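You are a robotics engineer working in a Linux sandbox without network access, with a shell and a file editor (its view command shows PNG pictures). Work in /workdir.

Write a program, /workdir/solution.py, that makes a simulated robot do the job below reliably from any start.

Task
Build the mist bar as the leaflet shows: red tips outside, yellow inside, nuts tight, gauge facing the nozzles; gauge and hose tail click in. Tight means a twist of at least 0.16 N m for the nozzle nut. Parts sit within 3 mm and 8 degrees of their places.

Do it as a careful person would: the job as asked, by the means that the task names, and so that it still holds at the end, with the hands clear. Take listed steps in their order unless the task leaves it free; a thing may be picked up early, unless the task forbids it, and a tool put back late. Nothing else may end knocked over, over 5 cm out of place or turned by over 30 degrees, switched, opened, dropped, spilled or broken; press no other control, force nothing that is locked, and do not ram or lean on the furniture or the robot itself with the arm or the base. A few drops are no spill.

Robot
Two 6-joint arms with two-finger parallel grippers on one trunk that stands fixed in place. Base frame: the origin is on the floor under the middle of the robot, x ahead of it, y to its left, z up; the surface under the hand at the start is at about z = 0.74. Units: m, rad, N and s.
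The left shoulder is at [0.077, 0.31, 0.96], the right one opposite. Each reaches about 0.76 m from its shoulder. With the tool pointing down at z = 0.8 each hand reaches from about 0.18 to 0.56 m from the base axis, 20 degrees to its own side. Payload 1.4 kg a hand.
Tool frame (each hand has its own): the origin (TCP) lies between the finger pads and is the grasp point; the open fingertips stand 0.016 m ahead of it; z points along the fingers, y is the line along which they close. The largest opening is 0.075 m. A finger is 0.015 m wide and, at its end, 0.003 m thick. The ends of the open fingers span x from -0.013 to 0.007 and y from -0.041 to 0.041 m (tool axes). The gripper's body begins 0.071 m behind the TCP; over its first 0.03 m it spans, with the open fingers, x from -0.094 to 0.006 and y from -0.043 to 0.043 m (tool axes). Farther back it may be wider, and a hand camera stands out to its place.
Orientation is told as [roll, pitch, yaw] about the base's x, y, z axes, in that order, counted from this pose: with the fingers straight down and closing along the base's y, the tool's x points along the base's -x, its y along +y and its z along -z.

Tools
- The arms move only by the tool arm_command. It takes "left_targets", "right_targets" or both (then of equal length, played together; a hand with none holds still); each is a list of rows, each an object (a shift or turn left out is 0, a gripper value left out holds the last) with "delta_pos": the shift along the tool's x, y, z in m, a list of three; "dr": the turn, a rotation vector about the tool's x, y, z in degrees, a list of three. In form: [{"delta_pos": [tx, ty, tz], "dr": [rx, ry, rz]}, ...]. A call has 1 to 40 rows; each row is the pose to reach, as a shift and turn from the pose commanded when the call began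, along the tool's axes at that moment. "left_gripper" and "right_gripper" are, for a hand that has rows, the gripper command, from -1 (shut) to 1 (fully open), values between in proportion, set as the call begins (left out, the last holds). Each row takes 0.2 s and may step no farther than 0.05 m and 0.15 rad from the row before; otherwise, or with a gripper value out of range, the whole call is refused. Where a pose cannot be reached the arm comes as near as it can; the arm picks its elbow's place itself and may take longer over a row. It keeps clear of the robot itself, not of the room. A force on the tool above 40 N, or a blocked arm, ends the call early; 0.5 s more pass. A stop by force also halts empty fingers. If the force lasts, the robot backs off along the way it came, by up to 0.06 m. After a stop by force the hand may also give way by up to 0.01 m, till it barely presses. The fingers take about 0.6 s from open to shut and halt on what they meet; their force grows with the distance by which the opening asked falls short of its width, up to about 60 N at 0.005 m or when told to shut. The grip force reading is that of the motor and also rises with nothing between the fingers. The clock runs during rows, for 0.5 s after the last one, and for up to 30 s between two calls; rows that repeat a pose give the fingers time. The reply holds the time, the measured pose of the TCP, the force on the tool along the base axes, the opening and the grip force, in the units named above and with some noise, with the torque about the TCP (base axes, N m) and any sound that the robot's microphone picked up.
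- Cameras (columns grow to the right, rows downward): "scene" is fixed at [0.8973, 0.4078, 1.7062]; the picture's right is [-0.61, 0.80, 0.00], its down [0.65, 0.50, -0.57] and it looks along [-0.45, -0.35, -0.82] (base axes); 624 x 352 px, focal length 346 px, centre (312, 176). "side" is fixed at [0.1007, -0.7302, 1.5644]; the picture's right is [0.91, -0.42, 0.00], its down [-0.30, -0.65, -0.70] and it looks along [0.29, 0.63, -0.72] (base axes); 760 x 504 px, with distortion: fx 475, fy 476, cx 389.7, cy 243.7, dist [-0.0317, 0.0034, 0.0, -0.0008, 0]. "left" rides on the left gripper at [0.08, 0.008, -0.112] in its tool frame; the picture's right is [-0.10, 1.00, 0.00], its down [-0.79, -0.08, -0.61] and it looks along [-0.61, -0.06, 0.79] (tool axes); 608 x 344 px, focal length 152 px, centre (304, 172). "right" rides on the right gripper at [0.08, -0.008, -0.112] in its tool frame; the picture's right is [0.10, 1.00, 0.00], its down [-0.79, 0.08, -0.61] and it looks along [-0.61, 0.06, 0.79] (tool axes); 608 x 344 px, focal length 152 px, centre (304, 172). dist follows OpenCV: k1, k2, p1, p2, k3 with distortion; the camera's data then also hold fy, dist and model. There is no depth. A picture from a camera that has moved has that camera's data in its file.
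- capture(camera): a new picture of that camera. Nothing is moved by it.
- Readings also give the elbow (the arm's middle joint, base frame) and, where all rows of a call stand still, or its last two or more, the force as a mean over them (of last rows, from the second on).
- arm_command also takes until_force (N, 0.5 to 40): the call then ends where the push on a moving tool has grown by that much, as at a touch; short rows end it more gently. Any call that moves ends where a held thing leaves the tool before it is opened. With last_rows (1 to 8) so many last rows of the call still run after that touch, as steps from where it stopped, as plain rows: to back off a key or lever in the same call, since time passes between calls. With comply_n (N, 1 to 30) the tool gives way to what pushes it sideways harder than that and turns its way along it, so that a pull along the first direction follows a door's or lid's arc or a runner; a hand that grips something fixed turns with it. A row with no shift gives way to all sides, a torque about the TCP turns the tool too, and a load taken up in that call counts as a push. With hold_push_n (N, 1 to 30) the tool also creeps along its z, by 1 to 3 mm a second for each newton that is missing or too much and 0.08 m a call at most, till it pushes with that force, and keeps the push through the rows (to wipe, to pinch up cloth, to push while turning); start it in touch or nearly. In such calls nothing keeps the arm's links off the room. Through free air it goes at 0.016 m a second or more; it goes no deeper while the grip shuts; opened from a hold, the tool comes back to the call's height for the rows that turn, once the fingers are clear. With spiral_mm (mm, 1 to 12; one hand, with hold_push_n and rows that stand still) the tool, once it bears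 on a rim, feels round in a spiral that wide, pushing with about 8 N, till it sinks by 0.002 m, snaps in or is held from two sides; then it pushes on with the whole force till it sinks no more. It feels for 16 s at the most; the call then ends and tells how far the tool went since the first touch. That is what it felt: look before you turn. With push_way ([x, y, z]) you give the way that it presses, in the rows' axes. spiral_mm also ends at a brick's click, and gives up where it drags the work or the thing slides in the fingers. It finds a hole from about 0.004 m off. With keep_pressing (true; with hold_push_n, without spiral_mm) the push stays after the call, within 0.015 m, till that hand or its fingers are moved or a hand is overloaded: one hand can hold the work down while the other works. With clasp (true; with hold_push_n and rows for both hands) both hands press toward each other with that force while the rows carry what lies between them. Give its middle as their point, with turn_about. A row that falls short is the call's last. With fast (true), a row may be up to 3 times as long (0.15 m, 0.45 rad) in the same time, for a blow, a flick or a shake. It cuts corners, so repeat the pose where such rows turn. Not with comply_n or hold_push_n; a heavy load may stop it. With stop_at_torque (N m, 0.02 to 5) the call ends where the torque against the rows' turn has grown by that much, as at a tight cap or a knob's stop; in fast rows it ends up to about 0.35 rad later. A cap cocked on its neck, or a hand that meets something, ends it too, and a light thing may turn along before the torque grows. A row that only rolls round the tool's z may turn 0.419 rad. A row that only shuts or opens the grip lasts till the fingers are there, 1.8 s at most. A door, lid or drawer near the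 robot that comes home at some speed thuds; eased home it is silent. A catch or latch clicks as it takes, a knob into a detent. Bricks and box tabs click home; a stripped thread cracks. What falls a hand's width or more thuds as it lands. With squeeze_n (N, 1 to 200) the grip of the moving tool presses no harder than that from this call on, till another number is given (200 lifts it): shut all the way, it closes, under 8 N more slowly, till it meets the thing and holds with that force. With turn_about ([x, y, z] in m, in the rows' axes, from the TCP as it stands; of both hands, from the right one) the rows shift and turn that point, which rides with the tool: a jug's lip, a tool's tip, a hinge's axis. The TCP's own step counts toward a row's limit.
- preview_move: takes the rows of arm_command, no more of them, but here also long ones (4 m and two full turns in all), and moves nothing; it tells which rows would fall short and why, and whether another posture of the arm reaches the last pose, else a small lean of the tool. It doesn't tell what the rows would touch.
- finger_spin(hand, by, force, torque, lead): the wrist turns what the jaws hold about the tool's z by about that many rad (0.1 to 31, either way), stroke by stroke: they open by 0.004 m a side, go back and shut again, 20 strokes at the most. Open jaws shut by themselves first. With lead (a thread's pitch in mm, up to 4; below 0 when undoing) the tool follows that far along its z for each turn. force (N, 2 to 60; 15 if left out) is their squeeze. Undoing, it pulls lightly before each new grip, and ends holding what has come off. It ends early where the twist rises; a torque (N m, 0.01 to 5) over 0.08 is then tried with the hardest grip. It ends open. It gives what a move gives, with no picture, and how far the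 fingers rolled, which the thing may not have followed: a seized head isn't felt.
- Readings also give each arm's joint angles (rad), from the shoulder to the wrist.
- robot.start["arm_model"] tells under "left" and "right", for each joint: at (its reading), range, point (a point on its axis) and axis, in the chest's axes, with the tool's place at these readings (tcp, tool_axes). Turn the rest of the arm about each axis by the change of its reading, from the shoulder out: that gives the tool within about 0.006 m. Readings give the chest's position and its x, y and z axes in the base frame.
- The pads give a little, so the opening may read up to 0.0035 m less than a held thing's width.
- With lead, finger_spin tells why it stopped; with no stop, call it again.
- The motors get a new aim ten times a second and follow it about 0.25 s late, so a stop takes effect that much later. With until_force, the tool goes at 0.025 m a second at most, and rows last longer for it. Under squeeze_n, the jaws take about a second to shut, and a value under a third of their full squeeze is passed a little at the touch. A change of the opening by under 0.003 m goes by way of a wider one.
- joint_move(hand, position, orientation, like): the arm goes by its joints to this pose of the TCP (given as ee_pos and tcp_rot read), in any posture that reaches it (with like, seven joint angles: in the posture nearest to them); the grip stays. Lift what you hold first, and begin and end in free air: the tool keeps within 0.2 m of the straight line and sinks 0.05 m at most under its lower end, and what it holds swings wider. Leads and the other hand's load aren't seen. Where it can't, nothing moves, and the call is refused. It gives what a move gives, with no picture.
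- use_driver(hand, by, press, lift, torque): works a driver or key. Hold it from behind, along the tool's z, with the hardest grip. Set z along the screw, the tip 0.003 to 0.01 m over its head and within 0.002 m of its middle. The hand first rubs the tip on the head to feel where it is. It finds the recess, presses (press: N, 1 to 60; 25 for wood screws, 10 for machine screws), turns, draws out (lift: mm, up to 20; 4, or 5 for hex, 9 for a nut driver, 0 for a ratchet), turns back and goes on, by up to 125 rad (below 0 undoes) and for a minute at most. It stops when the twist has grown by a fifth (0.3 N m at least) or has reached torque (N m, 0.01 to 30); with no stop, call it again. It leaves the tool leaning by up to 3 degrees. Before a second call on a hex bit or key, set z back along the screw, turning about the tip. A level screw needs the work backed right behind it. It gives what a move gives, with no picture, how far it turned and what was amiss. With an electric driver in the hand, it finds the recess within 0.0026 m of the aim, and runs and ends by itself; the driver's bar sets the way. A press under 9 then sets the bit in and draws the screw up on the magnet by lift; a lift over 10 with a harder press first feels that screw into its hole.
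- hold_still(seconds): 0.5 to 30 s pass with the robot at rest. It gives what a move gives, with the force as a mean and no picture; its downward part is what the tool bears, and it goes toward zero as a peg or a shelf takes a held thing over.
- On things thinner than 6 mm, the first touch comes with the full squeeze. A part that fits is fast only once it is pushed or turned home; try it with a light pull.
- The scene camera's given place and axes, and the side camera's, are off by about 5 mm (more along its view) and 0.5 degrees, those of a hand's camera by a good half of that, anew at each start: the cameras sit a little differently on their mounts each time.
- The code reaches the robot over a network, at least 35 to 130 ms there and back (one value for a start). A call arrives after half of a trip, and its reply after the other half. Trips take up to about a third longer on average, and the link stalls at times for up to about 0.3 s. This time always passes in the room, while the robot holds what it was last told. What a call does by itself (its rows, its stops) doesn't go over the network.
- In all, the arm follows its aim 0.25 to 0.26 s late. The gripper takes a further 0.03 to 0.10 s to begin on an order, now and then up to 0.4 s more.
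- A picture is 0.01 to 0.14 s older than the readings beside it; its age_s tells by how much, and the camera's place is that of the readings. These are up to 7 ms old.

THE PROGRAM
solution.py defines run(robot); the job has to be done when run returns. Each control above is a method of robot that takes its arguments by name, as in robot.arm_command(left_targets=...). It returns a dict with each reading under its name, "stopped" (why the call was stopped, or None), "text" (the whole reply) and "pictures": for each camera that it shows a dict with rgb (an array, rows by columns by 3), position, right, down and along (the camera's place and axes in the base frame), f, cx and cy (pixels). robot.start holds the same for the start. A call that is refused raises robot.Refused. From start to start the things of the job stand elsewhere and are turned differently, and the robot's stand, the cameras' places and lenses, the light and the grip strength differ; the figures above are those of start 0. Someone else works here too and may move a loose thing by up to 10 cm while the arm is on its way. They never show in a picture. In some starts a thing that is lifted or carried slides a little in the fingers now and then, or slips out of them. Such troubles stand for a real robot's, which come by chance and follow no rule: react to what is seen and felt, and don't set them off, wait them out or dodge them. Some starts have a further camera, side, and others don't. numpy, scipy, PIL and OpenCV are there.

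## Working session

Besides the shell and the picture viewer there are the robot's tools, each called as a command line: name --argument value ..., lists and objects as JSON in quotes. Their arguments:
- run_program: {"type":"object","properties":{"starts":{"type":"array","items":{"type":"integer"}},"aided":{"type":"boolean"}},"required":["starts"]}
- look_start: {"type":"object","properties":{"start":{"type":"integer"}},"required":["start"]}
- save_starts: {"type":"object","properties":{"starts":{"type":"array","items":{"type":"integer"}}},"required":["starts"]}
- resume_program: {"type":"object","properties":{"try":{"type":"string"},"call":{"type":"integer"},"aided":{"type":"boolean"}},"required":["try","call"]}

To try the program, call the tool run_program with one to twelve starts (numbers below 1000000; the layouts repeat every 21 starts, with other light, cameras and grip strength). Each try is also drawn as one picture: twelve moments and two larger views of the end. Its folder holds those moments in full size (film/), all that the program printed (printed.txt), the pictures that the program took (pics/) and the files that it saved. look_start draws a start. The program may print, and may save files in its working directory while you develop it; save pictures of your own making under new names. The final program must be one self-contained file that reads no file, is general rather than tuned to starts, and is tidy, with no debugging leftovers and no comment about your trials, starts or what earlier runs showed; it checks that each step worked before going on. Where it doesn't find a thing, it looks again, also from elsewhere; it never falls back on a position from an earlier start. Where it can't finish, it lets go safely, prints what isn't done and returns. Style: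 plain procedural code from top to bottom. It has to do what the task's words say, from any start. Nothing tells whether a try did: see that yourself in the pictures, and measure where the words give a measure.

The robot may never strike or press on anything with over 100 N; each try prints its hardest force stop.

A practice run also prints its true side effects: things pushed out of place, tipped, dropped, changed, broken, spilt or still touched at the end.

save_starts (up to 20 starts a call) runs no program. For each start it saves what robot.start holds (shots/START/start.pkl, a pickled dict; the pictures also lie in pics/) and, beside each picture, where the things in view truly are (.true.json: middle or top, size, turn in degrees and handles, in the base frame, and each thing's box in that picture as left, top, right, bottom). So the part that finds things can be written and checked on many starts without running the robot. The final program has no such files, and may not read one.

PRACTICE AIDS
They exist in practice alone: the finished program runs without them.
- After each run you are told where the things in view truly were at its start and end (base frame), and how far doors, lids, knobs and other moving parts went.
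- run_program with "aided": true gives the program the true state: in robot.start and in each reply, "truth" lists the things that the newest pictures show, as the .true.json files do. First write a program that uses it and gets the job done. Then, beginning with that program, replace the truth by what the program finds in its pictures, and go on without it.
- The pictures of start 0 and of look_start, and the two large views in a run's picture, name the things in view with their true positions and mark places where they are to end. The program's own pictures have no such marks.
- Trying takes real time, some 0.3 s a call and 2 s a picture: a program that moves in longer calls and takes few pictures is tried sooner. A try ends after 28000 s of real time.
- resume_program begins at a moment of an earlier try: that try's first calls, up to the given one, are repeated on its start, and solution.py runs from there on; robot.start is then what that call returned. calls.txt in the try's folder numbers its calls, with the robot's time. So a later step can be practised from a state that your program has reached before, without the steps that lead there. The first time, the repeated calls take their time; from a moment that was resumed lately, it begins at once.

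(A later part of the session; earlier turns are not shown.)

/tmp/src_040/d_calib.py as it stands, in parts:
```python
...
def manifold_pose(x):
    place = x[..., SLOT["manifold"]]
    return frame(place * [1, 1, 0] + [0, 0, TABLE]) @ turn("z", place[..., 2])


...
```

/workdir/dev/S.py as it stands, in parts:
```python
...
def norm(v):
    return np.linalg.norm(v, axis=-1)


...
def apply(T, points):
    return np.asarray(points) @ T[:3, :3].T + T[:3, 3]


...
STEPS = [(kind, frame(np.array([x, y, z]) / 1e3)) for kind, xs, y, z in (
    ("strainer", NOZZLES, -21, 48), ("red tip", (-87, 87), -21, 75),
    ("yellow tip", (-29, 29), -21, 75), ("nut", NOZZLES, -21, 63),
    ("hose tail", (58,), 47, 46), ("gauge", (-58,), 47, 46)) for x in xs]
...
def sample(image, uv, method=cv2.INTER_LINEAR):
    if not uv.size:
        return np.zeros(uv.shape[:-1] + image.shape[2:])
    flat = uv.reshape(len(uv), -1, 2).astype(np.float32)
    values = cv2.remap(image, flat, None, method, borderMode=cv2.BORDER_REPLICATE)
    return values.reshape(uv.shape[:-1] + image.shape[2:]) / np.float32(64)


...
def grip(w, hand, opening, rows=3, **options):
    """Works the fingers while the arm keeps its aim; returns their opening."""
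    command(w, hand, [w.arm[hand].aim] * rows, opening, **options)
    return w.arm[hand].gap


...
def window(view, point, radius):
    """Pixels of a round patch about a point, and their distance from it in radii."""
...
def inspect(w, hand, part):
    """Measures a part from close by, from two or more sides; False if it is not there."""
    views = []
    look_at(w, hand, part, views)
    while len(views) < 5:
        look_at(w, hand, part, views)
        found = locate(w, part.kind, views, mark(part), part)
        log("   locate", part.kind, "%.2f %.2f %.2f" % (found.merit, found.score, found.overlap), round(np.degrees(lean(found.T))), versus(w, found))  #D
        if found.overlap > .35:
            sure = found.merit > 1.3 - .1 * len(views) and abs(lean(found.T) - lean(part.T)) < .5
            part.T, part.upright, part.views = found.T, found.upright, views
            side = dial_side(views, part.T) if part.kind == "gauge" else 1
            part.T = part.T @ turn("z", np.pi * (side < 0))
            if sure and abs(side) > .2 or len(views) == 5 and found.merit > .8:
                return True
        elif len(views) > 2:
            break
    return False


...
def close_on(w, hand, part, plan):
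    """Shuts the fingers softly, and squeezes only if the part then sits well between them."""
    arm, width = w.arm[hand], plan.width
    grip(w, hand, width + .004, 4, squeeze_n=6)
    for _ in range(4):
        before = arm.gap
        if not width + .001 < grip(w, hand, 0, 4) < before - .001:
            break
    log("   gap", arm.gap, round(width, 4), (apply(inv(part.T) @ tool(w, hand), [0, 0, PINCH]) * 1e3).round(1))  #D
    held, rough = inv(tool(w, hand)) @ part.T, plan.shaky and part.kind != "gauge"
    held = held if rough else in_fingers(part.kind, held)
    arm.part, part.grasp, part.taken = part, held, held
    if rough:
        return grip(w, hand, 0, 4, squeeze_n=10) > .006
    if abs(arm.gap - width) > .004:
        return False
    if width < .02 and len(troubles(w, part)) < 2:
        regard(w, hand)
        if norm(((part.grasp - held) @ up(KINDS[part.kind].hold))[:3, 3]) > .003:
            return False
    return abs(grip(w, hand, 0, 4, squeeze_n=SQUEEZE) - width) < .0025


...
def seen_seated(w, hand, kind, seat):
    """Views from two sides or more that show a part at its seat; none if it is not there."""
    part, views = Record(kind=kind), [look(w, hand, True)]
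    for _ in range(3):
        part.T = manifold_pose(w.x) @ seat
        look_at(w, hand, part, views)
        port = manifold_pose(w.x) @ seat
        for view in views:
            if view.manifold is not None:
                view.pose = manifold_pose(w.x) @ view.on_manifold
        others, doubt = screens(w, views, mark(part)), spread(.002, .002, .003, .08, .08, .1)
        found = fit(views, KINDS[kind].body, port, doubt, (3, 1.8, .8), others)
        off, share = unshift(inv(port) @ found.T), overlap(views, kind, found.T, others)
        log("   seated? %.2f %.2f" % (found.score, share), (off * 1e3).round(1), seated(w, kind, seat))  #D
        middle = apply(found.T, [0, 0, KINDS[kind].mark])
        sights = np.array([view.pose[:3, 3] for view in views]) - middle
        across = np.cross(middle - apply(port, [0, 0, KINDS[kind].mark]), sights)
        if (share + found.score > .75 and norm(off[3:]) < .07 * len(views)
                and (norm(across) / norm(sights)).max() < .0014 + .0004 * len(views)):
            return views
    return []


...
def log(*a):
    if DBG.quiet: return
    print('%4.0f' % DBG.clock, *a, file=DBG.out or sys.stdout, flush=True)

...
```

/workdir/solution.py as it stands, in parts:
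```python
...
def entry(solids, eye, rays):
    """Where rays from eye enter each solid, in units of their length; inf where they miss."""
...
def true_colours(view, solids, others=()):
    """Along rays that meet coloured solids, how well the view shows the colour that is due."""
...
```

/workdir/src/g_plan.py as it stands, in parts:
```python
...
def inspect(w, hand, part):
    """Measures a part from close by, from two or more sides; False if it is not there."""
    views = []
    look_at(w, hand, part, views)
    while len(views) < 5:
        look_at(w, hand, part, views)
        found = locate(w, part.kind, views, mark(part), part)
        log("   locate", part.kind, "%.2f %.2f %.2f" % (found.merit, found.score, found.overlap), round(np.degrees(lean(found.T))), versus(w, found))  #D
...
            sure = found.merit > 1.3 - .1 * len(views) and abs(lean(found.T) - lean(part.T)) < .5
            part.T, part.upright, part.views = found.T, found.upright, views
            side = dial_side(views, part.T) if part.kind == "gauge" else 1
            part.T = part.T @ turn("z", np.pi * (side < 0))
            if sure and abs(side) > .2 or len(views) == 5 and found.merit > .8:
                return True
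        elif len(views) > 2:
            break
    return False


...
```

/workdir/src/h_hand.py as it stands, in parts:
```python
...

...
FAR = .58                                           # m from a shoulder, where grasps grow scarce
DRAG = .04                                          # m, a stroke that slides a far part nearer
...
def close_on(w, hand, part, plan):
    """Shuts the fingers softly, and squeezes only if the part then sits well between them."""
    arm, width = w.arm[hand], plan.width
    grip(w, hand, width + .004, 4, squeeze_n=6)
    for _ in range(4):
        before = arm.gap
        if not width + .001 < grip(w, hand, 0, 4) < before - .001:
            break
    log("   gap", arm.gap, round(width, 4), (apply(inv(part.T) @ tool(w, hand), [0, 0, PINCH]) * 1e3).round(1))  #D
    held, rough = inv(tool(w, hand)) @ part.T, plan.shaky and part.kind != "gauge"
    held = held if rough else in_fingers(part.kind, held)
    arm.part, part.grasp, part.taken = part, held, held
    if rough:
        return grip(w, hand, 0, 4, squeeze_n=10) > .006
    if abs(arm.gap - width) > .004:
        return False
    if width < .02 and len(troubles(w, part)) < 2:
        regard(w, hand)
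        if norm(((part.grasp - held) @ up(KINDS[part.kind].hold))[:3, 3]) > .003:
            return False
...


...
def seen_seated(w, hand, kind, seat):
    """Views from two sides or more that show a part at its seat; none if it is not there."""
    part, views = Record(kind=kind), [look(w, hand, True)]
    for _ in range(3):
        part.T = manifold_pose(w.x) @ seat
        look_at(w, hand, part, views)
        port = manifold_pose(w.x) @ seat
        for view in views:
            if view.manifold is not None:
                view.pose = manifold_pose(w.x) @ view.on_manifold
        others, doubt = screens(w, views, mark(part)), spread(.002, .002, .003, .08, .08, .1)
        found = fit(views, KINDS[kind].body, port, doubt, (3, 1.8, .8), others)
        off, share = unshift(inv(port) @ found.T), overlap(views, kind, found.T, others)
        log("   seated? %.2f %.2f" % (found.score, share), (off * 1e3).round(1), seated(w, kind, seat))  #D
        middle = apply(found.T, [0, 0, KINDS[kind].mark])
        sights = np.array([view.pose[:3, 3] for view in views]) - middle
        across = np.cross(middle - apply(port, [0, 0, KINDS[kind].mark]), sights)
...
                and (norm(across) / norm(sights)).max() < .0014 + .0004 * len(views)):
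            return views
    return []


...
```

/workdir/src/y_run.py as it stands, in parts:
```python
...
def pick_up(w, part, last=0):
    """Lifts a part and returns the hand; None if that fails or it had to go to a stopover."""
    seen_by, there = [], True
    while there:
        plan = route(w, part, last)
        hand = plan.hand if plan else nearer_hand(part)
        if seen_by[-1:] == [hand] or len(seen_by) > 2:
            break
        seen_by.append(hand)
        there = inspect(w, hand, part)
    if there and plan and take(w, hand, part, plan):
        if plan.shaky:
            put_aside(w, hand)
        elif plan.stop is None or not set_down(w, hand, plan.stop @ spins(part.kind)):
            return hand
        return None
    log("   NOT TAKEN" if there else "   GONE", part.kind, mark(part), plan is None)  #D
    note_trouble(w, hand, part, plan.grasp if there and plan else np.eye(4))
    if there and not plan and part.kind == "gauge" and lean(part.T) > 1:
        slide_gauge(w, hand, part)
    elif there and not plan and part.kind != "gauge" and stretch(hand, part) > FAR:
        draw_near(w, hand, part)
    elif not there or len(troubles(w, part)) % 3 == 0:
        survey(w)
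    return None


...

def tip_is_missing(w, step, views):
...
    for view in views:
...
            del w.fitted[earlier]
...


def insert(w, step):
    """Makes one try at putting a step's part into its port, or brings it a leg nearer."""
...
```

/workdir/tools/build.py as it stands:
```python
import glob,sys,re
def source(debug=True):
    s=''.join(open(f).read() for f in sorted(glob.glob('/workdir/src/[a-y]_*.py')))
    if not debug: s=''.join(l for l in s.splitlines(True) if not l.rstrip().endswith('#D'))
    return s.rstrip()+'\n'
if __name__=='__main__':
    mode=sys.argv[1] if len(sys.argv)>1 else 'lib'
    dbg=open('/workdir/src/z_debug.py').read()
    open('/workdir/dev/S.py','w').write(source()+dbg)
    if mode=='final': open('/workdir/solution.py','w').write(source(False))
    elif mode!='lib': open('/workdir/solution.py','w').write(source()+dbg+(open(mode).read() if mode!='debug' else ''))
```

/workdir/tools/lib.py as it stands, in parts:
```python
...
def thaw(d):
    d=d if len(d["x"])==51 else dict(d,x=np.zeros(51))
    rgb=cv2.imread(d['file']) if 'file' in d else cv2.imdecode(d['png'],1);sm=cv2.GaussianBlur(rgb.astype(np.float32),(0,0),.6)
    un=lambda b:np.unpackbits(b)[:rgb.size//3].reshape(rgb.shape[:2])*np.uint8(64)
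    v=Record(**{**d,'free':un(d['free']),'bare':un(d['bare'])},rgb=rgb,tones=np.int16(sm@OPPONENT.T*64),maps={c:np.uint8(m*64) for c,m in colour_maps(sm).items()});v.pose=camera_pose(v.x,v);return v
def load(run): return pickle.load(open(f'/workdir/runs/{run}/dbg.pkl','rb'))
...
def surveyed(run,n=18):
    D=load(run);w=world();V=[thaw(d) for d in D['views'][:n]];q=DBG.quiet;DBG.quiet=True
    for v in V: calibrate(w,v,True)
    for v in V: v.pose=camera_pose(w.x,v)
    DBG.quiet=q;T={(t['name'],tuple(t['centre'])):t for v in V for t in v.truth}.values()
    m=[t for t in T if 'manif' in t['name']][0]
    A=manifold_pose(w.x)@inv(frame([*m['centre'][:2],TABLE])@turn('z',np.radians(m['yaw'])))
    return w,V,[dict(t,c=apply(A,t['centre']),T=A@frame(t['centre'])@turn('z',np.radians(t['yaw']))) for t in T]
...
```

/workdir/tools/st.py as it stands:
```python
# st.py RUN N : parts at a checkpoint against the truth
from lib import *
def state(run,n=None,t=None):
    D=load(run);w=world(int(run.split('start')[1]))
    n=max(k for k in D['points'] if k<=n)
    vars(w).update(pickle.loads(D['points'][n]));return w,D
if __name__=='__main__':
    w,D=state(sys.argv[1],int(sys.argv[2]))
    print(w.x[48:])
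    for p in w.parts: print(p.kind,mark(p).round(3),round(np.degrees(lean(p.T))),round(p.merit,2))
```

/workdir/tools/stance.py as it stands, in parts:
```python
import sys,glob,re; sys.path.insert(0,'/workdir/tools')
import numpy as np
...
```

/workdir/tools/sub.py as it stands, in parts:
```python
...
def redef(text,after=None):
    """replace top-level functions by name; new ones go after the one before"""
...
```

```bash
cd /workdir; cat > /tmp/e.py <<'E'
import sys; sys.path.insert(0,'/workdir/tools'); from sub import *
redef('''def tip_is_missing(w, step, views):
    """Whether nothing red or yellow shows in a nut's bore; if so, the tip is to be put in again."""
    seat = STEPS[step][1]
    bore, warmth = apply(manifold_pose(w.x) @ seat, [0, 0, .0275]), []
    for view in views:
        light, red, yellow = sample(view.tones, window(view, bore, .004)[0]).T
        if len(light):
            warmth.append(np.percentile((red + 2 * yellow) / 3 / (light + 20), 75))
    log("   warmth", np.round(warmth, 2), "TIP MISSING" * int(max(warmth, default=1) < .17))  #D
    missing = max(warmth, default=1) < .17
    for earlier, (kind, place) in list(w.fitted.items()):
        if missing and "tip" in kind and place[0, 3] == seat[0, 3]:
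            del w.fitted[earlier]
    return missing
''','draw_near')
sub('''        if (share + found.score > .75 and norm(off[3:]) < .07 * len(views)
''','''        if (min(share, .48) + found.score > .75 and norm(off[3:]) < .07 * len(views)
''',1)
sub("        if found.overlap > .35:","        if min(found.overlap, found.score) > .34:",1)
sub('''    return abs(grip(w, hand, 0, 4, squeeze_n=SQUEEZE) - width) < .0025''','''    squeeze = DIAL_SQUEEZE if part.kind == "gauge" and not plan.shaky else SQUEEZE
    return abs(grip(w, hand, 0, 4, squeeze_n=squeeze) - width) < .0025''',1)
sub('''SQUEEZE = 50
''','''SQUEEZE = 50                                        # N
DIAL_SQUEEZE = 18                                   # N; a hard grip can fling the round dial away
''',1)
E
python /tmp/e.py; grep -n "true_colours" src/*.py; sed -n 80,178p src/d_calib.py
```

```text
src/d_calib.py:88:def true_colours(view, solids, others=()):
src/d_calib.py:122:        shown = true_colours(view, placed(found.T, MANIFOLD + fitted_solids(w)))
            e = ((pixels(view, apply_all(near, places)) - seen) * trust[:, None]).reshape(7, -1)
            J = (e[:6] - e[6]).T * 1e6
            d -= np.linalg.solve(J.T @ J + prior, J.T @ e[6] + prior @ d)
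        if all(np.abs(T @ shift(d) - other).max() > .1 for other in poses):
            poses.append(T @ shift(d))
    return poses[:3]


def true_colours(view, solids, others=()):
    """Along rays that meet coloured solids, how well the view shows the colour that is due."""
    points = np.vstack([(corners([s]) + s.T[:3, 3]) / 2 for s in solids if s.colour])
    points, eye = points[in_sight(view, points)], view.pose[:3, 3]
    first = entry([*solids, *others], eye, points - eye).argmin(0)
    due = np.array([s.colour or "" for s in solids] + [""] * len(others))[first]
    uv = pixels(view, apply(inv(view.pose), points))
    return np.concatenate([sample(shown, uv[due == colour]) for colour, shown in view.maps.items()])


def expectation(w, x, view):
    """The manifold's pose in a view, its Jacobian in the filter's state, and its covariance."""
    states = x + 1e-6 * np.eye(len(x) + 1, len(x))
    seen = inv(camera_pose(states, view)) @ manifold_pose(states)
    H = unshift(inv(seen[-1]) @ seen[:-1]).T * 1e6
    shake = H[:, SLOT[view.camera]][:, -6:] * SHAKE
    return seen[-1], H, H @ w.P @ H.T + shake @ shake.T


def calibrate(w, view, search=False):
    """Measures the manifold in a view, if it can be made out there, and updates the filter."""
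    view.pose, view.manifold, view.clarity, best = camera_pose(w.x, view), None, 0, Record(score=0)
    state, place, believed = w.x.copy(), SLOT["manifold"], manifold_pose(w.x)
    w.P[place, place] += spread(.0003, .0003, .001)
    doubt, (places, colours) = expectation(w, state, view)[2], landmarks(w)
    tries = [(believed, doubt, 3), (believed, doubt + spread(.005, .005, 0, 0, 0, .05), 5)]
    if search:
        tries += [(T, spread([.01] * 3, [.05] * 3), 3)
                  for T in spot_manifold(view, places, colours)]
    for T, prior, width in tries:
        if in_sight(view, apply(T, places)).sum() < 3:
            continue
        found = fit([view], MANIFOLD, T, prior, (width, .6 * width, 1.2, .7),
                    placed(T, fitted_solids(w)))
        shown = true_colours(view, placed(found.T, MANIFOLD + fitted_solids(w)))
        step = unshift(inv(believed) @ found.T)
        moved, impossible = (step @ np.linalg.solve(doubt + 3 * found.doubt + slack, step) > 60
                             for slack in (0, spread(9, 9, .001, .002, .002, .15)))
        log("     try", "%.2f" % found.score, found.count, "%.2f" % (shown.sum() / (len(shown) + 20)), (step * 1e3).round(1), moved, impossible) if DBG.verbose else 0  #D
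        if (found.score > max(.38 if moved else .3, best.score + .025) and not impossible
                and shown.sum() > .33 * (len(shown) + 20)):
            best, found.moved = found, moved
    if not best.score:
        log("   cal", view.camera, "none")  #D
        return
    step = unshift(inv(believed) @ best.T)  #D
    log("   cal", view.camera, "%.2f" % best.score, best.count, (step * 1e3).round(1), "MOVED" * int(best.moved), "chi %.0f" % (step @ np.linalg.solve(doubt, step)))  #D
    if best.moved:
        state[place] = *best.T[:2, 3], yaw_of(best.T)
        w.P[place], w.P[:, place] = 0, 0
        w.P[place, place] = spread(PLACE_DOUBT)
    w.x, seen = state, inv(view.pose) @ best.T
    for _ in range(3):
        expected, H, doubt = expectation(w, w.x, view)
        gain = w.P @ H.T @ np.linalg.inv(doubt + 3 * best.doubt)
        w.x = state + gain @ (unshift(inv(expected) @ seen) + H @ (w.x - state))
    w.P -= gain @ H @ w.P
    w.P = (w.P + w.P.T) / 2
    view.pose = camera_pose(w.x, view)
    view.manifold, view.on_manifold = view.pose @ seen, inv(seen)
    view.clarity = best.score * in_sight(view, apply(view.manifold, places)).mean()


def calibrate_fingers(w, views):
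    """Tells the filter where a hand camera sees its own fingertips, in the mean of its views."""
    view, hand, steps = views[0], views[0].camera, np.arange(-200, 200) / 10
    states = w.x + 1e-6 * np.eye(len(w.x) + 1, len(w.x))
    from_tool = inv(view.mount @ shift(states[:, SLOT[hand]][:, -6:]))
    due = pixels(view, apply_all(from_tool, FINGERTIP[:1]))[:, 0]
    light = sample(np.mean([v.tones[..., 0] for v in views], 0, np.float32),
                   due[-1] + np.stack(np.meshgrid(steps, steps), -1), cv2.INTER_CUBIC)
    shape = np.ones_like(light)
    for side in (-1, 1):
        points = (FINGERTIP + [0, w.arm[hand].gap / 2, 0]) * [1, side, 1]
        uv = (pixels(view, apply(from_tool[-1], points)) - due[-1]) * 10 + 200
        cv2.fillConvexPoly(shape, cv2.convexHull(np.round(uv).astype(np.int32)), 0)
    _, score, _, corner = cv2.minMaxLoc(cv2.matchTemplate(
        light, cv2.GaussianBlur(shape, (0, 0), 8)[160:270, 90:310], cv2.TM_CCOEFF_NORMED))
    log("   fingers", hand, round(score, 2), np.array(corner) / 10 - [9, 16])  #D
    if score > .75:
        H = (due[:-1] - due[-1]).T * 1e6
        gain = w.P @ H.T @ np.linalg.inv(H @ w.P @ H.T + spread(.1, .1))
        w.x = w.x + gain @ (np.array(corner) / 10 - [9, 16])
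        w.P -= gain @ H @ w.P


def fitted_solids(w):
    """The parts that are in their ports, in the manifold's frame."""
    return [s for kind, seat in w.fitted.values() for s in placed(seat, KINDS[kind].body)]
```

```bash
cd /workdir; cat > /tmp/e.py <<'E'
import sys; sys.path.insert(0,'/workdir/tools'); from sub import *
sub("def true_colours(view, solids, others=()):","def true_colours(view, solids):",1)
sub('''    first = entry([*solids, *others], eye, points - eye).argmin(0)
    due = np.array([s.colour or "" for s in solids] + [""] * len(others))[first]
''','''    due = np.array([s.colour or "" for s in solids])[entry(solids, eye, points - eye).argmin(0)]
''',1)
E
python /tmp/e.py; python tools/build.py final; awk 'length>100' solution.py; python -c "import solution"; python tools/build.py debug; cat > /tmp/a.py <<'E'
import sys; sys.path.insert(0,'/workdir/tools')
from st import *
for run,t,step in (('040_start181',1194,11),('040_start186',975,8),('030_start56',1712,None)):
    D=load(run);V=D['views'];i=int(np.argmin([abs(v['clock']-t) for v in V]))
    for s in ([step] if step else (8,11)):
        w=Record(x=V[i]['x'],fitted=dict(V[i]['fitted']));vs=[thaw(d) for d in V[i-1:i+1]+V[:1]]
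        print(tip_is_missing(w,s,vs),sorted(w.fitted))
w,V,T=surveyed('040_start181');print(w.x[48:])
E
python /tmp/a.py; cp -r src /tmp/src_041
```

```text
   0    warmth [0.37 0.54 0.44] 
False [0, 1, 2, 3, 4, 5, 6, 7, 8, 9, 10]
   0    warmth [0.42 0.33] 
False [0, 1, 2, 3, 4, 5, 6, 7]
   0    warmth [0.79 0.94] 
False [0, 1, 2, 3, 4, 5, 6, 7, 8, 9, 10]
   0    warmth [-0.05 -0.02  0.41] 
False [0, 1, 2, 3, 4, 5, 6, 7, 8, 9, 10]
[0.5387 0.1974 1.4247]
```

run_program --starts '[174,175,202,207,172,189,197,201,205,209]' --aided true

```text
start 174: the program ran to its end; ended at 1872 s after 903 calls; force stops 0; side effects: none; picture: runs/041_start174/film.png
truly, at the start (base frame, m): mist bar manifold middle [0.518, -0.011, 0.775], turned -88.0 degrees; nozzle strainer middle [0.55, 0.323, 0.763], turned 134.0 degrees; red spray tip middle [0.598, 0.249, 0.757], turned -72.0 degrees; nozzle strainer middle [0.5, 0.279, 0.763], turned -93.0 degrees; yellow spray tip middle [0.498, 0.503, 0.749], turned 12.0 degrees; nozzle strainer middle [0.529, 0.141, 0.755], turned 29.0 degrees; yellow spray tip middle [0.687, -0.039, 0.749], turned 3.0 degrees; nozzle strainer middle [0.336, -0.093, 0.755], turned -70.0 degrees; red spray tip middle [0.379, 0.094, 0.749], turned 166.0 degrees; nozzle nut middle [0.493, -0.263, 0.759], turned -51.0 degrees; nozzle nut middle [0.407, -0.042, 0.751], turned 63.0 degrees; nozzle nut middle [0.547, -0.223, 0.759], turned -21.0 degrees; nozzle nut middle [0.584, -0.299, 0.759], turned -145.0 degrees; pressure gauge middle [0.632, 0.344, 0.787], turned -67.0 degrees; hose tail middle [0.396, -0.182, 0.776], turned 5.0 degrees; white parts board middle [0.513, 0.29, 0.75], turned -90.0 degrees
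truly, at the end (base frame, m): mist bar manifold middle [0.517, -0.011, 0.775], turned -88.0 degrees; nozzle strainer middle [0.494, 0.075, 0.804], turned 106.0 degrees; red spray tip middle [0.494, 0.075, 0.824], turned -94.0 degrees; nozzle strainer middle [0.495, 0.017, 0.804], turned -130.0 degrees; yellow spray tip middle [0.495, 0.017, 0.824], turned -39.0 degrees; nozzle strainer middle [0.497, -0.041, 0.804], turned 22.0 degrees; yellow spray tip middle [0.497, -0.041, 0.824], turned -17.0 degrees; nozzle strainer middle [0.498, -0.099, 0.803], turned -84.0 degrees; red spray tip middle [0.498, -0.098, 0.824], turned 161.0 degrees; nozzle nut middle [0.497, -0.041, 0.814], turned -5.0 degrees; nozzle nut middle [0.493, 0.075, 0.814], turned 79.0 degrees; nozzle nut middle [0.495, 0.017, 0.814], turned 23.0 degrees; nozzle nut middle [0.498, -0.099, 0.814], turned 165.0 degrees; pressure gauge middle [0.562, 0.048, 0.826], turned -87.0 degrees; hose tail middle [0.565, -0.068, 0.814], turned 7.0 degrees; white parts board middle [0.513, 0.29, 0.75], turned -90.0 degrees
fitted 14 loose 0
sim 1872 s, real 1954 s, cpu 139 s, 208 views, 261 MB

start 175: the program ran to its end; ended at 2170 s after 1023 calls; force stops 0; side effects: none; picture: runs/041_start175/film.png
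truly, at the start (base frame, m): mist bar manifold middle [0.505, -0.068, 0.775], turned -128.0 degrees; nozzle strainer middle [0.362, 0.207, 0.755], turned -119.0 degrees; red spray tip middle [0.549, 0.201, 0.757], turned -120.0 degrees; nozzle strainer middle [0.409, 0.313, 0.763], turned 47.0 degrees; yellow spray tip middle [0.588, 0.286, 0.757], turned -122.0 degrees; nozzle strainer middle [0.337, 0.293, 0.755], turned 179.0 degrees; yellow spray tip middle [0.348, 0.16, 0.749], turned 32.0 degrees; nozzle strainer middle [0.46, 0.245, 0.763], turned 177.0 degrees; red spray tip middle [0.354, 0.257, 0.749], turned 24.0 degrees; nozzle nut middle [0.589, -0.434, 0.759], turned 43.0 degrees; nozzle nut middle [0.453, -0.416, 0.759], turned -17.0 degrees; nozzle nut middle [0.329, -0.106, 0.751], turned 148.0 degrees; nozzle nut middle [0.519, -0.465, 0.759], turned -115.0 degrees; pressure gauge middle [0.696, 0.218, 0.779], turned -155.0 degrees; hose tail middle [0.35, -0.501, 0.768], turned 17.0 degrees; white fittings board middle [0.507, -0.345, 0.749], turned -90.0 degrees
truly, at the end (base frame, m): mist bar manifold middle [0.504, -0.068, 0.775], turned -127.0 degrees; nozzle strainer middle [0.435, -0.125, 0.803], turned -158.0 degrees; red spray tip middle [0.435, -0.124, 0.824], turned -175.0 degrees; nozzle strainer middle [0.539, 0.014, 0.804], turned 9.0 degrees; yellow spray tip middle [0.505, -0.032, 0.824], turned -160.0 degrees; nozzle strainer middle [0.505, -0.032, 0.804], turned 171.0 degrees; yellow spray tip middle [0.47, -0.078, 0.824], turned 11.0 degrees; nozzle strainer middle [0.47, -0.078, 0.804], turned 27.0 degrees; red spray tip middle [0.539, 0.014, 0.824], turned 16.0 degrees; nozzle nut middle [0.47, -0.078, 0.814], turned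 73.0 degrees; nozzle nut middle [0.505, -0.032, 0.814], turned 28.0 degrees; nozzle nut middle [0.54, 0.014, 0.814], turned -168.0 degrees; nozzle nut middle [0.434, -0.124, 0.814], turned 177.0 degrees; pressure gauge middle [0.576, -0.05, 0.826], turned -128.0 degrees; hose tail middle [0.506, -0.143, 0.814], turned 70.0 degrees; white fittings board middle [0.507, -0.345, 0.749], turned -90.0 degrees
fitted 14 loose 0
sim 2170 s, real 2214 s, cpu 188 s, 243 views, 260 MB

start 202: the program ran to its end; ended at 2017 s after 979 calls; force stops 0; side effects: none; picture: runs/041_start202/film.png
truly, at the start (base frame, m): mist bar manifold middle [0.543, 0.195, 0.775], turned 81.0 degrees; nozzle strainer middle [0.634, 0.449, 0.763], turned 111.0 degrees; red spray tip middle [0.625, 0.57, 0.757], turned 11.0 degrees; nozzle strainer middle [0.661, 0.299, 0.755], turned 33.0 degrees; yellow spray tip middle [0.41, 0.272, 0.749], turned 11.0 degrees; nozzle strainer middle [0.538, 0.461, 0.763], turned -74.0 degrees; yellow spray tip middle [0.667, 0.153, 0.749], turned 122.0 degrees; nozzle strainer middle [0.517, 0.382, 0.763], turned -110.0 degrees; red spray tip middle [0.356, 0.454, 0.749], turned -77.0 degrees; nozzle nut middle [0.358, 0.133, 0.751], turned -172.0 degrees; nozzle nut middle [0.42, 0.106, 0.751], turned -152.0 degrees; nozzle nut middle [0.405, -0.255, 0.751], turned -142.0 degrees; nozzle nut middle [0.488, -0.291, 0.751], turned -86.0 degrees; pressure gauge middle [0.447, 0.675, 0.779], turned -164.0 degrees; hose tail middle [0.497, -0.158, 0.776], turned -32.0 degrees; white fittings board middle [0.517, -0.088, 0.749], turned -91.0 degrees
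truly, at the end (base frame, m): mist bar manifold middle [0.543, 0.195, 0.775], turned 81.0 degrees; nozzle strainer middle [0.568, 0.22, 0.804], turned 88.0 degrees; red spray tip middle [0.578, 0.277, 0.824], turned -21.0 degrees; nozzle strainer middle [0.55, 0.106, 0.803], turned 7.0 degrees; yellow spray tip middle [0.569, 0.22, 0.824], turned 4.0 degrees; nozzle strainer middle [0.578, 0.277, 0.804], turned -102.0 degrees; yellow spray tip middle [0.559, 0.163, 0.824], turned 123.0 degrees; nozzle strainer middle [0.56, 0.163, 0.804], turned -136.0 degrees; red spray tip middle [0.55, 0.106, 0.824], turned -118.0 degrees; nozzle nut middle [0.578, 0.278, 0.814], turned 177.0 degrees; nozzle nut middle [0.569, 0.22, 0.814], turned -155.0 degrees; nozzle nut middle [0.56, 0.163, 0.814], turned -82.0 degrees; nozzle nut middle [0.55, 0.106, 0.814], turned -157.0 degrees; pressure gauge middle [0.488, 0.145, 0.826], turned 81.0 degrees; hose tail middle [0.506, 0.26, 0.814], turned 11.0 degrees; white parts board middle [0.508, 0.508, 0.75], turned -91.0 degrees
fitted 14 loose 0
sim 2017 s, real 2127 s, cpu 154 s, 235 views, 271 MB

start 207: the program ran to its end; ended at 2023 s after 980 calls; force stops 0; side effects: none; picture: runs/041_start207/film.png
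truly, at the start (base frame, m): mist bar manifold middle [0.528, 0.125, 0.775], turned 89.0 degrees; nozzle strainer middle [0.405, 0.196, 0.755], turned -95.0 degrees; red spray tip middle [0.617, 0.352, 0.747], turned 107.0 degrees; nozzle strainer middle [0.634, 0.542, 0.755], turned 49.0 degrees; yellow spray tip middle [0.291, 0.533, 0.749], turned 51.0 degrees; nozzle strainer middle [0.492, 0.397, 0.763], turned 134.0 degrees; yellow spray tip middle [0.642, 0.399, 0.749], turned 32.0 degrees; nozzle strainer middle [0.403, 0.248, 0.755], turned 78.0 degrees; red spray tip middle [0.499, 0.637, 0.749], turned -86.0 degrees; nozzle nut middle [0.295, -0.164, 0.751], turned -169.0 degrees; nozzle nut middle [0.328, 0.074, 0.751], turned -1.0 degrees; nozzle nut middle [0.568, -0.093, 0.759], turned 98.0 degrees; nozzle nut middle [0.469, -0.29, 0.759], turned 149.0 degrees; pressure gauge middle [0.344, 0.309, 0.787], turned -77.0 degrees; hose tail middle [0.331, 0.189, 0.768], turned 10.0 degrees; white fittings board middle [0.482, -0.164, 0.749], turned -91.0 degrees
truly, at the end (base frame, m): mist bar manifold middle [0.527, 0.125, 0.775], turned 89.0 degrees; nozzle strainer middle [0.547, 0.038, 0.803], turned -126.0 degrees; red spray tip middle [0.547, 0.038, 0.824], turned 78.0 degrees; nozzle strainer middle [0.549, 0.211, 0.804], turned 18.0 degrees; yellow spray tip middle [0.548, 0.153, 0.824], turned 5.0 degrees; nozzle strainer middle [0.548, 0.153, 0.803], turned 102.0 degrees; yellow spray tip middle [0.547, 0.096, 0.824], turned -7.0 degrees; nozzle strainer middle [0.547, 0.096, 0.804], turned 71.0 degrees; red spray tip middle [0.55, 0.211, 0.824], turned -139.0 degrees; nozzle nut middle [0.548, 0.095, 0.814], turned -112.0 degrees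; nozzle nut middle [0.55, 0.211, 0.814], turned 35.0 degrees; nozzle nut middle [0.549, 0.153, 0.814], turned 36.0 degrees; nozzle nut middle [0.547, 0.037, 0.814], turned 101.0 degrees; pressure gauge middle [0.479, 0.067, 0.826], turned 89.0 degrees; hose tail middle [0.481, 0.183, 0.814], turned 23.0 degrees; white parts board middle [0.457, 0.435, 0.75], turned -90.0 degrees
fitted 14 loose 0
sim 2023 s, real 2179 s, cpu 169 s, 214 views, 260 MB

start 172: the program ran to its end; ended at 2196 s after 1018 calls; force stops 0; side effects: none; picture: runs/041_start172/film.png
truly, at the start (base frame, m): mist bar manifold middle [0.593, -0.021, 0.775], turned -95.0 degrees; nozzle strainer middle [0.679, 0.257, 0.763], turned -94.0 degrees; red spray tip middle [0.397, 0.269, 0.749], turned 147.0 degrees; nozzle strainer middle [0.402, 0.368, 0.755], turned 119.0 degrees; yellow spray tip middle [0.41, 0.028, 0.749], turned 149.0 degrees; nozzle strainer middle [0.392, -0.119, 0.755], turned 91.0 degrees; yellow spray tip middle [0.37, 0.21, 0.749], turned -159.0 degrees; nozzle strainer middle [0.591, 0.169, 0.763], turned -19.0 degrees; red spray tip middle [0.651, 0.352, 0.757], turned -128.0 degrees; nozzle nut middle [0.462, -0.098, 0.751], turned 111.0 degrees; nozzle nut middle [0.49, -0.389, 0.759], turned 76.0 degrees; nozzle nut middle [0.441, -0.49, 0.751], turned -116.0 degrees; nozzle nut middle [0.575, -0.354, 0.759], turned -37.0 degrees; pressure gauge middle [0.474, -0.046, 0.779], turned 7.0 degrees; hose tail middle [0.674, -0.274, 0.776], turned 114.0 degrees; white fittings board middle [0.557, -0.295, 0.749], turned -90.0 degrees
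truly, at the end (base frame, m): mist bar manifold middle [0.592, -0.021, 0.775], turned -95.0 degrees; nozzle strainer middle [0.574, 0.009, 0.804], turned -118.0 degrees; red spray tip middle [0.564, -0.106, 0.824], turned 81.0 degrees; nozzle strainer middle [0.579, 0.067, 0.804], turned 84.0 degrees; yellow spray tip middle [0.569, -0.048, 0.824], turned 160.0 degrees; nozzle strainer middle [0.564, -0.106, 0.803], turned 78.0 degrees; yellow spray tip middle [0.574, 0.009, 0.824], turned 179.0 degrees; nozzle strainer middle [0.57, -0.048, 0.804], turned -29.0 degrees; red spray tip middle [0.579, 0.067, 0.824], turned -164.0 degrees; nozzle nut middle [0.579, 0.067, 0.814], turned 77.0 degrees; nozzle nut middle [0.569, -0.048, 0.814], turned 85.0 degrees; nozzle nut middle [0.564, -0.106, 0.814], turned -158.0 degrees; nozzle nut middle [0.574, 0.009, 0.814], turned -23.0 degrees; pressure gauge middle [0.644, 0.033, 0.826], turned -96.0 degrees; hose tail middle [0.635, -0.083, 0.814], turned 139.0 degrees; white fittings board middle [0.557, -0.295, 0.749], turned -90.0 degrees
fitted 14 loose 0
sim 2196 s, real 2277 s, cpu 186 s, 231 views, 261 MB

start 189: the program ran to its end; ended at 2104 s after 989 calls; force stops 0; side effects: none; picture: runs/041_start189/film.png
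truly, at the start (base frame, m): mist bar manifold middle [0.515, -0.003, 0.775], turned -89.0 degrees; nozzle strainer middle [0.389, 0.36, 0.763], turned 25.0 degrees; red spray tip middle [0.577, 0.3, 0.757], turned 30.0 degrees; nozzle strainer middle [0.445, 0.447, 0.755], turned -31.0 degrees; yellow spray tip middle [0.685, 0.311, 0.749], turned 150.0 degrees; nozzle strainer middle [0.644, 0.028, 0.755], turned 170.0 degrees; yellow spray tip middle [0.383, 0.085, 0.749], turned -127.0 degrees; nozzle strainer middle [0.647, -0.08, 0.755], turned 105.0 degrees; red spray tip middle [0.351, 0.352, 0.749], turned -7.0 degrees; nozzle nut middle [0.443, -0.507, 0.751], turned -22.0 degrees; nozzle nut middle [0.364, -0.11, 0.751], turned -134.0 degrees; nozzle nut middle [0.454, -0.357, 0.759], turned -179.0 degrees; nozzle nut middle [0.517, -0.158, 0.756], turned -148.0 degrees; pressure gauge middle [0.631, 0.211, 0.787], turned -133.0 degrees; hose tail middle [0.344, -0.245, 0.768], turned 63.0 degrees; white fittings board middle [0.507, -0.295, 0.749], turned -90.0 degrees
truly, at the end (base frame, m): mist bar manifold middle [0.515, -0.002, 0.775], turned -89.0 degrees; red spray tip middle [0.496, -0.089, 0.824], turned 31.0 degrees; yellow spray tip middle [0.494, 0.026, 0.824], turned 130.0 degrees; yellow spray tip middle [0.495, -0.032, 0.824], turned -133.0 degrees; red spray tip middle [0.493, 0.084, 0.824], turned -45.0 degrees; nozzle nut middle [0.496, -0.09, 0.814], turned -63.0 degrees; nozzle nut middle [0.493, 0.084, 0.814], turned -95.0 degrees; nozzle nut middle [0.495, -0.032, 0.814], turned -130.0 degrees; nozzle nut middle [0.494, 0.026, 0.814], turned 89.0 degrees; pressure gauge middle [0.561, 0.057, 0.826], turned -89.0 degrees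; hose tail middle [0.564, -0.059, 0.814], turned 63.0 degrees; white fittings board middle [0.507, -0.295, 0.749], turned -90.0 degrees; white parts board middle [0.507, 0.285, 0.75], turned -90.0 degrees
fitted 14 loose 0
sim 2104 s, real 2119 s, cpu 198 s, 239 views, 309 MB

start 197: the program ran to its end; ended at 938 s after 428 calls; force stops 0; side effects: none; picture: runs/041_start197/film.png
truly, at the start (base frame, m): mist bar manifold middle [0.495, 0.048, 0.775], turned -138.0 degrees; nozzle strainer middle [0.787, 0.466, 0.755], turned -109.0 degrees; red spray tip middle [0.773, 0.237, 0.757], turned 114.0 degrees; nozzle strainer middle [0.511, 0.227, 0.755], turned -99.0 degrees; yellow spray tip middle [0.748, 0.132, 0.757], turned -118.0 degrees; nozzle strainer middle [0.761, 0.403, 0.763], turned 78.0 degrees; yellow spray tip middle [0.581, 0.183, 0.749], turned 71.0 degrees; nozzle strainer middle [0.546, -0.068, 0.755], turned 106.0 degrees; red spray tip middle [0.723, 0.372, 0.757], turned -50.0 degrees; nozzle nut middle [0.503, -0.112, 0.751], turned 170.0 degrees; nozzle nut middle [0.229, -0.16, 0.759], turned 54.0 degrees; nozzle nut middle [0.348, 0.138, 0.751], turned 22.0 degrees; nozzle nut middle [0.364, -0.087, 0.759], turned 47.0 degrees; pressure gauge middle [0.795, 0.178, 0.787], turned 120.0 degrees; hose tail middle [0.451, 0.168, 0.768], turned -90.0 degrees; white fittings board middle [0.286, -0.165, 0.749], turned -133.0 degrees
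truly, at the end (base frame, m): mist bar manifold middle [0.495, 0.048, 0.775], turned -138.0 degrees; nozzle strainer middle [0.787, 0.466, 0.755], turned -109.0 degrees; red spray tip middle [0.773, 0.237, 0.757], turned 114.0 degrees; nozzle strainer middle [0.502, 0.083, 0.804], turned -117.0 degrees; yellow spray tip middle [0.748, 0.132, 0.757], turned -118.0 degrees; nozzle strainer middle [0.545, 0.122, 0.804], turned 45.0 degrees; yellow spray tip middle [0.581, 0.183, 0.749], turned 71.0 degrees; nozzle strainer middle [0.459, 0.044, 0.804], turned 111.0 degrees; red spray tip middle [0.723, 0.372, 0.757], turned -50.0 degrees; nozzle nut middle [0.503, -0.112, 0.751], turned 170.0 degrees; nozzle nut middle [0.222, -0.194, 0.759], turned 49.0 degrees; nozzle nut middle [0.348, 0.138, 0.751], turned 22.0 degrees; nozzle nut middle [0.364, -0.087, 0.759], turned 47.0 degrees; pressure gauge middle [0.257, -0.165, 0.759], turned -125.0 degrees; hose tail middle [0.451, 0.168, 0.768], turned -90.0 degrees; white fittings board middle [0.286, -0.165, 0.749], turned -133.0 degrees
Not done: put in strainer
Not done: put in red tip
Not done: put in red tip
Not done: put in yellow tip
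Not done: put in yellow tip
Not done: put in nut
Not done: put in nut
Not done: put in nut
Not done: put in nut
Not done: put in hose tail
Not done: put in gauge
fitted 3 loose 0
sim 938 s, real 1058 s, cpu 160 s, 140 views, 260 MB

start 201: the program ran to its end; ended at 2559 s after 1273 calls; force stops 0; side effects: none; picture: runs/041_start201/film.png
truly, at the start (base frame, m): mist bar manifold middle [0.589, -0.008, 0.775], turned 6.0 degrees; nozzle strainer middle [0.495, 0.358, 0.763], turned -31.0 degrees; red spray tip middle [0.485, 0.433, 0.749], turned -70.0 degrees; nozzle strainer middle [0.705, 0.185, 0.755], turned -66.0 degrees; yellow spray tip middle [0.394, 0.107, 0.749], turned -76.0 degrees; nozzle strainer middle [0.601, 0.112, 0.763], turned -47.0 degrees; yellow spray tip middle [0.537, 0.34, 0.757], turned 92.0 degrees; nozzle strainer middle [0.587, 0.294, 0.763], turned -157.0 degrees; red spray tip middle [0.491, -0.144, 0.749], turned 49.0 degrees; nozzle nut middle [0.428, -0.029, 0.751], turned 176.0 degrees; nozzle nut middle [0.562, -0.304, 0.759], turned 127.0 degrees; nozzle nut middle [0.403, -0.324, 0.751], turned -83.0 degrees; nozzle nut middle [0.518, -0.551, 0.751], turned -178.0 degrees; pressure gauge middle [0.789, 0.249, 0.779], turned -25.0 degrees; hose tail middle [0.423, -0.142, 0.768], turned 37.0 degrees; white parts board middle [0.557, 0.235, 0.75], turned -90.0 degrees
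truly, at the end (base frame, m): mist bar manifold middle [0.587, -0.01, 0.775], turned 6.0 degrees; red spray tip middle [0.676, -0.021, 0.824], turned -117.0 degrees; nozzle strainer middle [0.561, -0.033, 0.804], turned -77.0 degrees; yellow spray tip middle [0.561, -0.034, 0.824], turned -79.0 degrees; yellow spray tip middle [0.618, -0.027, 0.824], turned 82.0 degrees; red spray tip middle [0.503, -0.039, 0.824], turned 52.0 degrees; nozzle nut middle [0.676, -0.022, 0.814], turned 103.0 degrees; nozzle nut middle [0.618, -0.028, 0.814], turned 108.0 degrees; nozzle nut middle [0.561, -0.034, 0.814], turned -93.0 degrees; nozzle nut middle [0.503, -0.039, 0.814], turned 146.0 degrees; pressure gauge middle [0.525, 0.031, 0.826], turned 5.0 degrees; hose tail middle [0.64, 0.043, 0.814], turned 80.0 degrees; white fittings board middle [0.585, -0.315, 0.749], turned -90.0 degrees; white parts board middle [0.557, 0.235, 0.75], turned -90.0 degrees
fitted 14 loose 0
sim 2559 s, real 2671 s, cpu 194 s, 239 views, 282 MB

start 205: the program ran to its end; ended at 2103 s after 1006 calls; force stops 0; side effects: none; picture: runs/041_start205/film.png
truly, at the start (base frame, m): mist bar manifold middle [0.519, -0.106, 0.775], turned 89.0 degrees; nozzle strainer middle [0.694, 0.221, 0.755], turned 18.0 degrees; red spray tip middle [0.399, 0.17, 0.757], turned 103.0 degrees; nozzle strainer middle [0.611, 0.245, 0.763], turned 138.0 degrees; yellow spray tip middle [0.757, 0.126, 0.749], turned 23.0 degrees; nozzle strainer middle [0.35, -0.119, 0.755], turned 175.0 degrees; yellow spray tip middle [0.337, 0.198, 0.749], turned -76.0 degrees; nozzle strainer middle [0.744, 0.18, 0.755], turned -74.0 degrees; red spray tip middle [0.534, 0.111, 0.757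], turned 30.0 degrees; nozzle nut middle [0.539, -0.313, 0.759], turned 92.0 degrees; nozzle nut middle [0.418, -0.244, 0.755], turned -176.0 degrees; nozzle nut middle [0.414, -0.548, 0.751], turned 137.0 degrees; nozzle nut middle [0.49, -0.303, 0.759], turned -165.0 degrees; pressure gauge middle [0.599, 0.065, 0.787], turned 128.0 degrees; hose tail middle [0.34, -0.322, 0.768], turned 147.0 degrees; white parts board middle [0.507, 0.185, 0.75], turned -90.0 degrees
truly, at the end (base frame, m): mist bar manifold middle [0.518, -0.107, 0.775], turned 89.0 degrees; nozzle strainer middle [0.54, -0.078, 0.804], turned 2.0 degrees; red spray tip middle [0.541, -0.02, 0.824], turned 33.0 degrees; nozzle strainer middle [0.541, -0.021, 0.804], turned 114.0 degrees; yellow spray tip middle [0.538, -0.136, 0.824], turned -7.0 degrees; nozzle strainer middle [0.537, -0.193, 0.804], turned 148.0 degrees; yellow spray tip middle [0.539, -0.078, 0.824], turned -55.0 degrees; nozzle strainer middle [0.538, -0.136, 0.804], turned -97.0 degrees; red spray tip middle [0.537, -0.193, 0.824], turned 10.0 degrees; nozzle nut middle [0.539, -0.136, 0.814], turned 101.0 degrees; nozzle nut middle [0.541, -0.02, 0.814], turned 110.0 degrees; nozzle nut middle [0.538, -0.194, 0.814], turned -171.0 degrees; nozzle nut middle [0.54, -0.078, 0.814], turned -164.0 degrees; pressure gauge middle [0.47, -0.164, 0.826], turned 89.0 degrees; hose tail middle [0.472, -0.048, 0.814], turned -169.0 degrees; white fittings board middle [0.522, -0.387, 0.749], turned -91.0 degrees
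fitted 14 loose 0
sim 2103 s, real 2214 s, cpu 160 s, 234 views, 261 MB

start 209: the program ran to its end; ended at 2261 s after 1087 calls; force stops 0; side effects: none; picture: runs/041_start209/film.png
truly, at the start (base frame, m): mist bar manifold middle [0.517, 0.138, 0.775], turned 87.0 degrees; nozzle strainer middle [0.497, 0.3, 0.755], turned -130.0 degrees; red spray tip middle [0.392, 0.406, 0.749], turned 173.0 degrees; nozzle strainer middle [0.399, 0.179, 0.755], turned 142.0 degrees; yellow spray tip middle [0.796, 0.43, 0.749], turned 124.0 degrees; nozzle strainer middle [0.414, 0.23, 0.755], turned 84.0 degrees; yellow spray tip middle [0.644, 0.316, 0.757], turned 37.0 degrees; nozzle strainer middle [0.406, 0.27, 0.755], turned -32.0 degrees; red spray tip middle [0.549, 0.62, 0.749], turned 61.0 degrees; nozzle nut middle [0.542, -0.253, 0.759], turned -103.0 degrees; nozzle nut middle [0.388, 0.118, 0.751], turned -154.0 degrees; nozzle nut middle [0.522, -0.151, 0.759], turned 118.0 degrees; nozzle nut middle [0.43, -0.115, 0.759], turned 65.0 degrees; pressure gauge middle [0.473, 0.621, 0.779], turned -170.0 degrees; hose tail middle [0.611, -0.224, 0.776], turned -5.0 degrees; white parts board middle [0.557, 0.435, 0.75], turned -90.0 degrees
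truly, at the end (base frame, m): mist bar manifold middle [0.517, 0.139, 0.775], turned 87.0 degrees; nozzle strainer middle [0.542, 0.224, 0.804], turned -143.0 degrees; red spray tip middle [0.532, 0.051, 0.824], turned 124.0 degrees; nozzle strainer middle [0.532, 0.051, 0.804], turned 132.0 degrees; yellow spray tip middle [0.539, 0.166, 0.824], turned 65.0 degrees; nozzle strainer middle [0.535, 0.108, 0.803], turned 53.0 degrees; yellow spray tip middle [0.535, 0.108, 0.824], turned 5.0 degrees; nozzle strainer middle [0.539, 0.166, 0.804], turned -43.0 degrees; red spray tip middle [0.543, 0.224, 0.824], turned 27.0 degrees; nozzle nut middle [0.533, 0.051, 0.814], turned -73.0 degrees; nozzle nut middle [0.543, 0.224, 0.814], turned -143.0 degrees; nozzle nut middle [0.536, 0.108, 0.814], turned 40.0 degrees; nozzle nut middle [0.539, 0.166, 0.814], turned 59.0 degrees; pressure gauge middle [0.466, 0.083, 0.826], turned 86.0 degrees; hose tail middle [0.473, 0.199, 0.814], turned 37.0 degrees; white parts board middle [0.557, 0.435, 0.75], turned -90.0 degrees
fitted 14 loose 0
sim 2261 s, real 2303 s, cpu 212 s, 262 views, 285 MB
```

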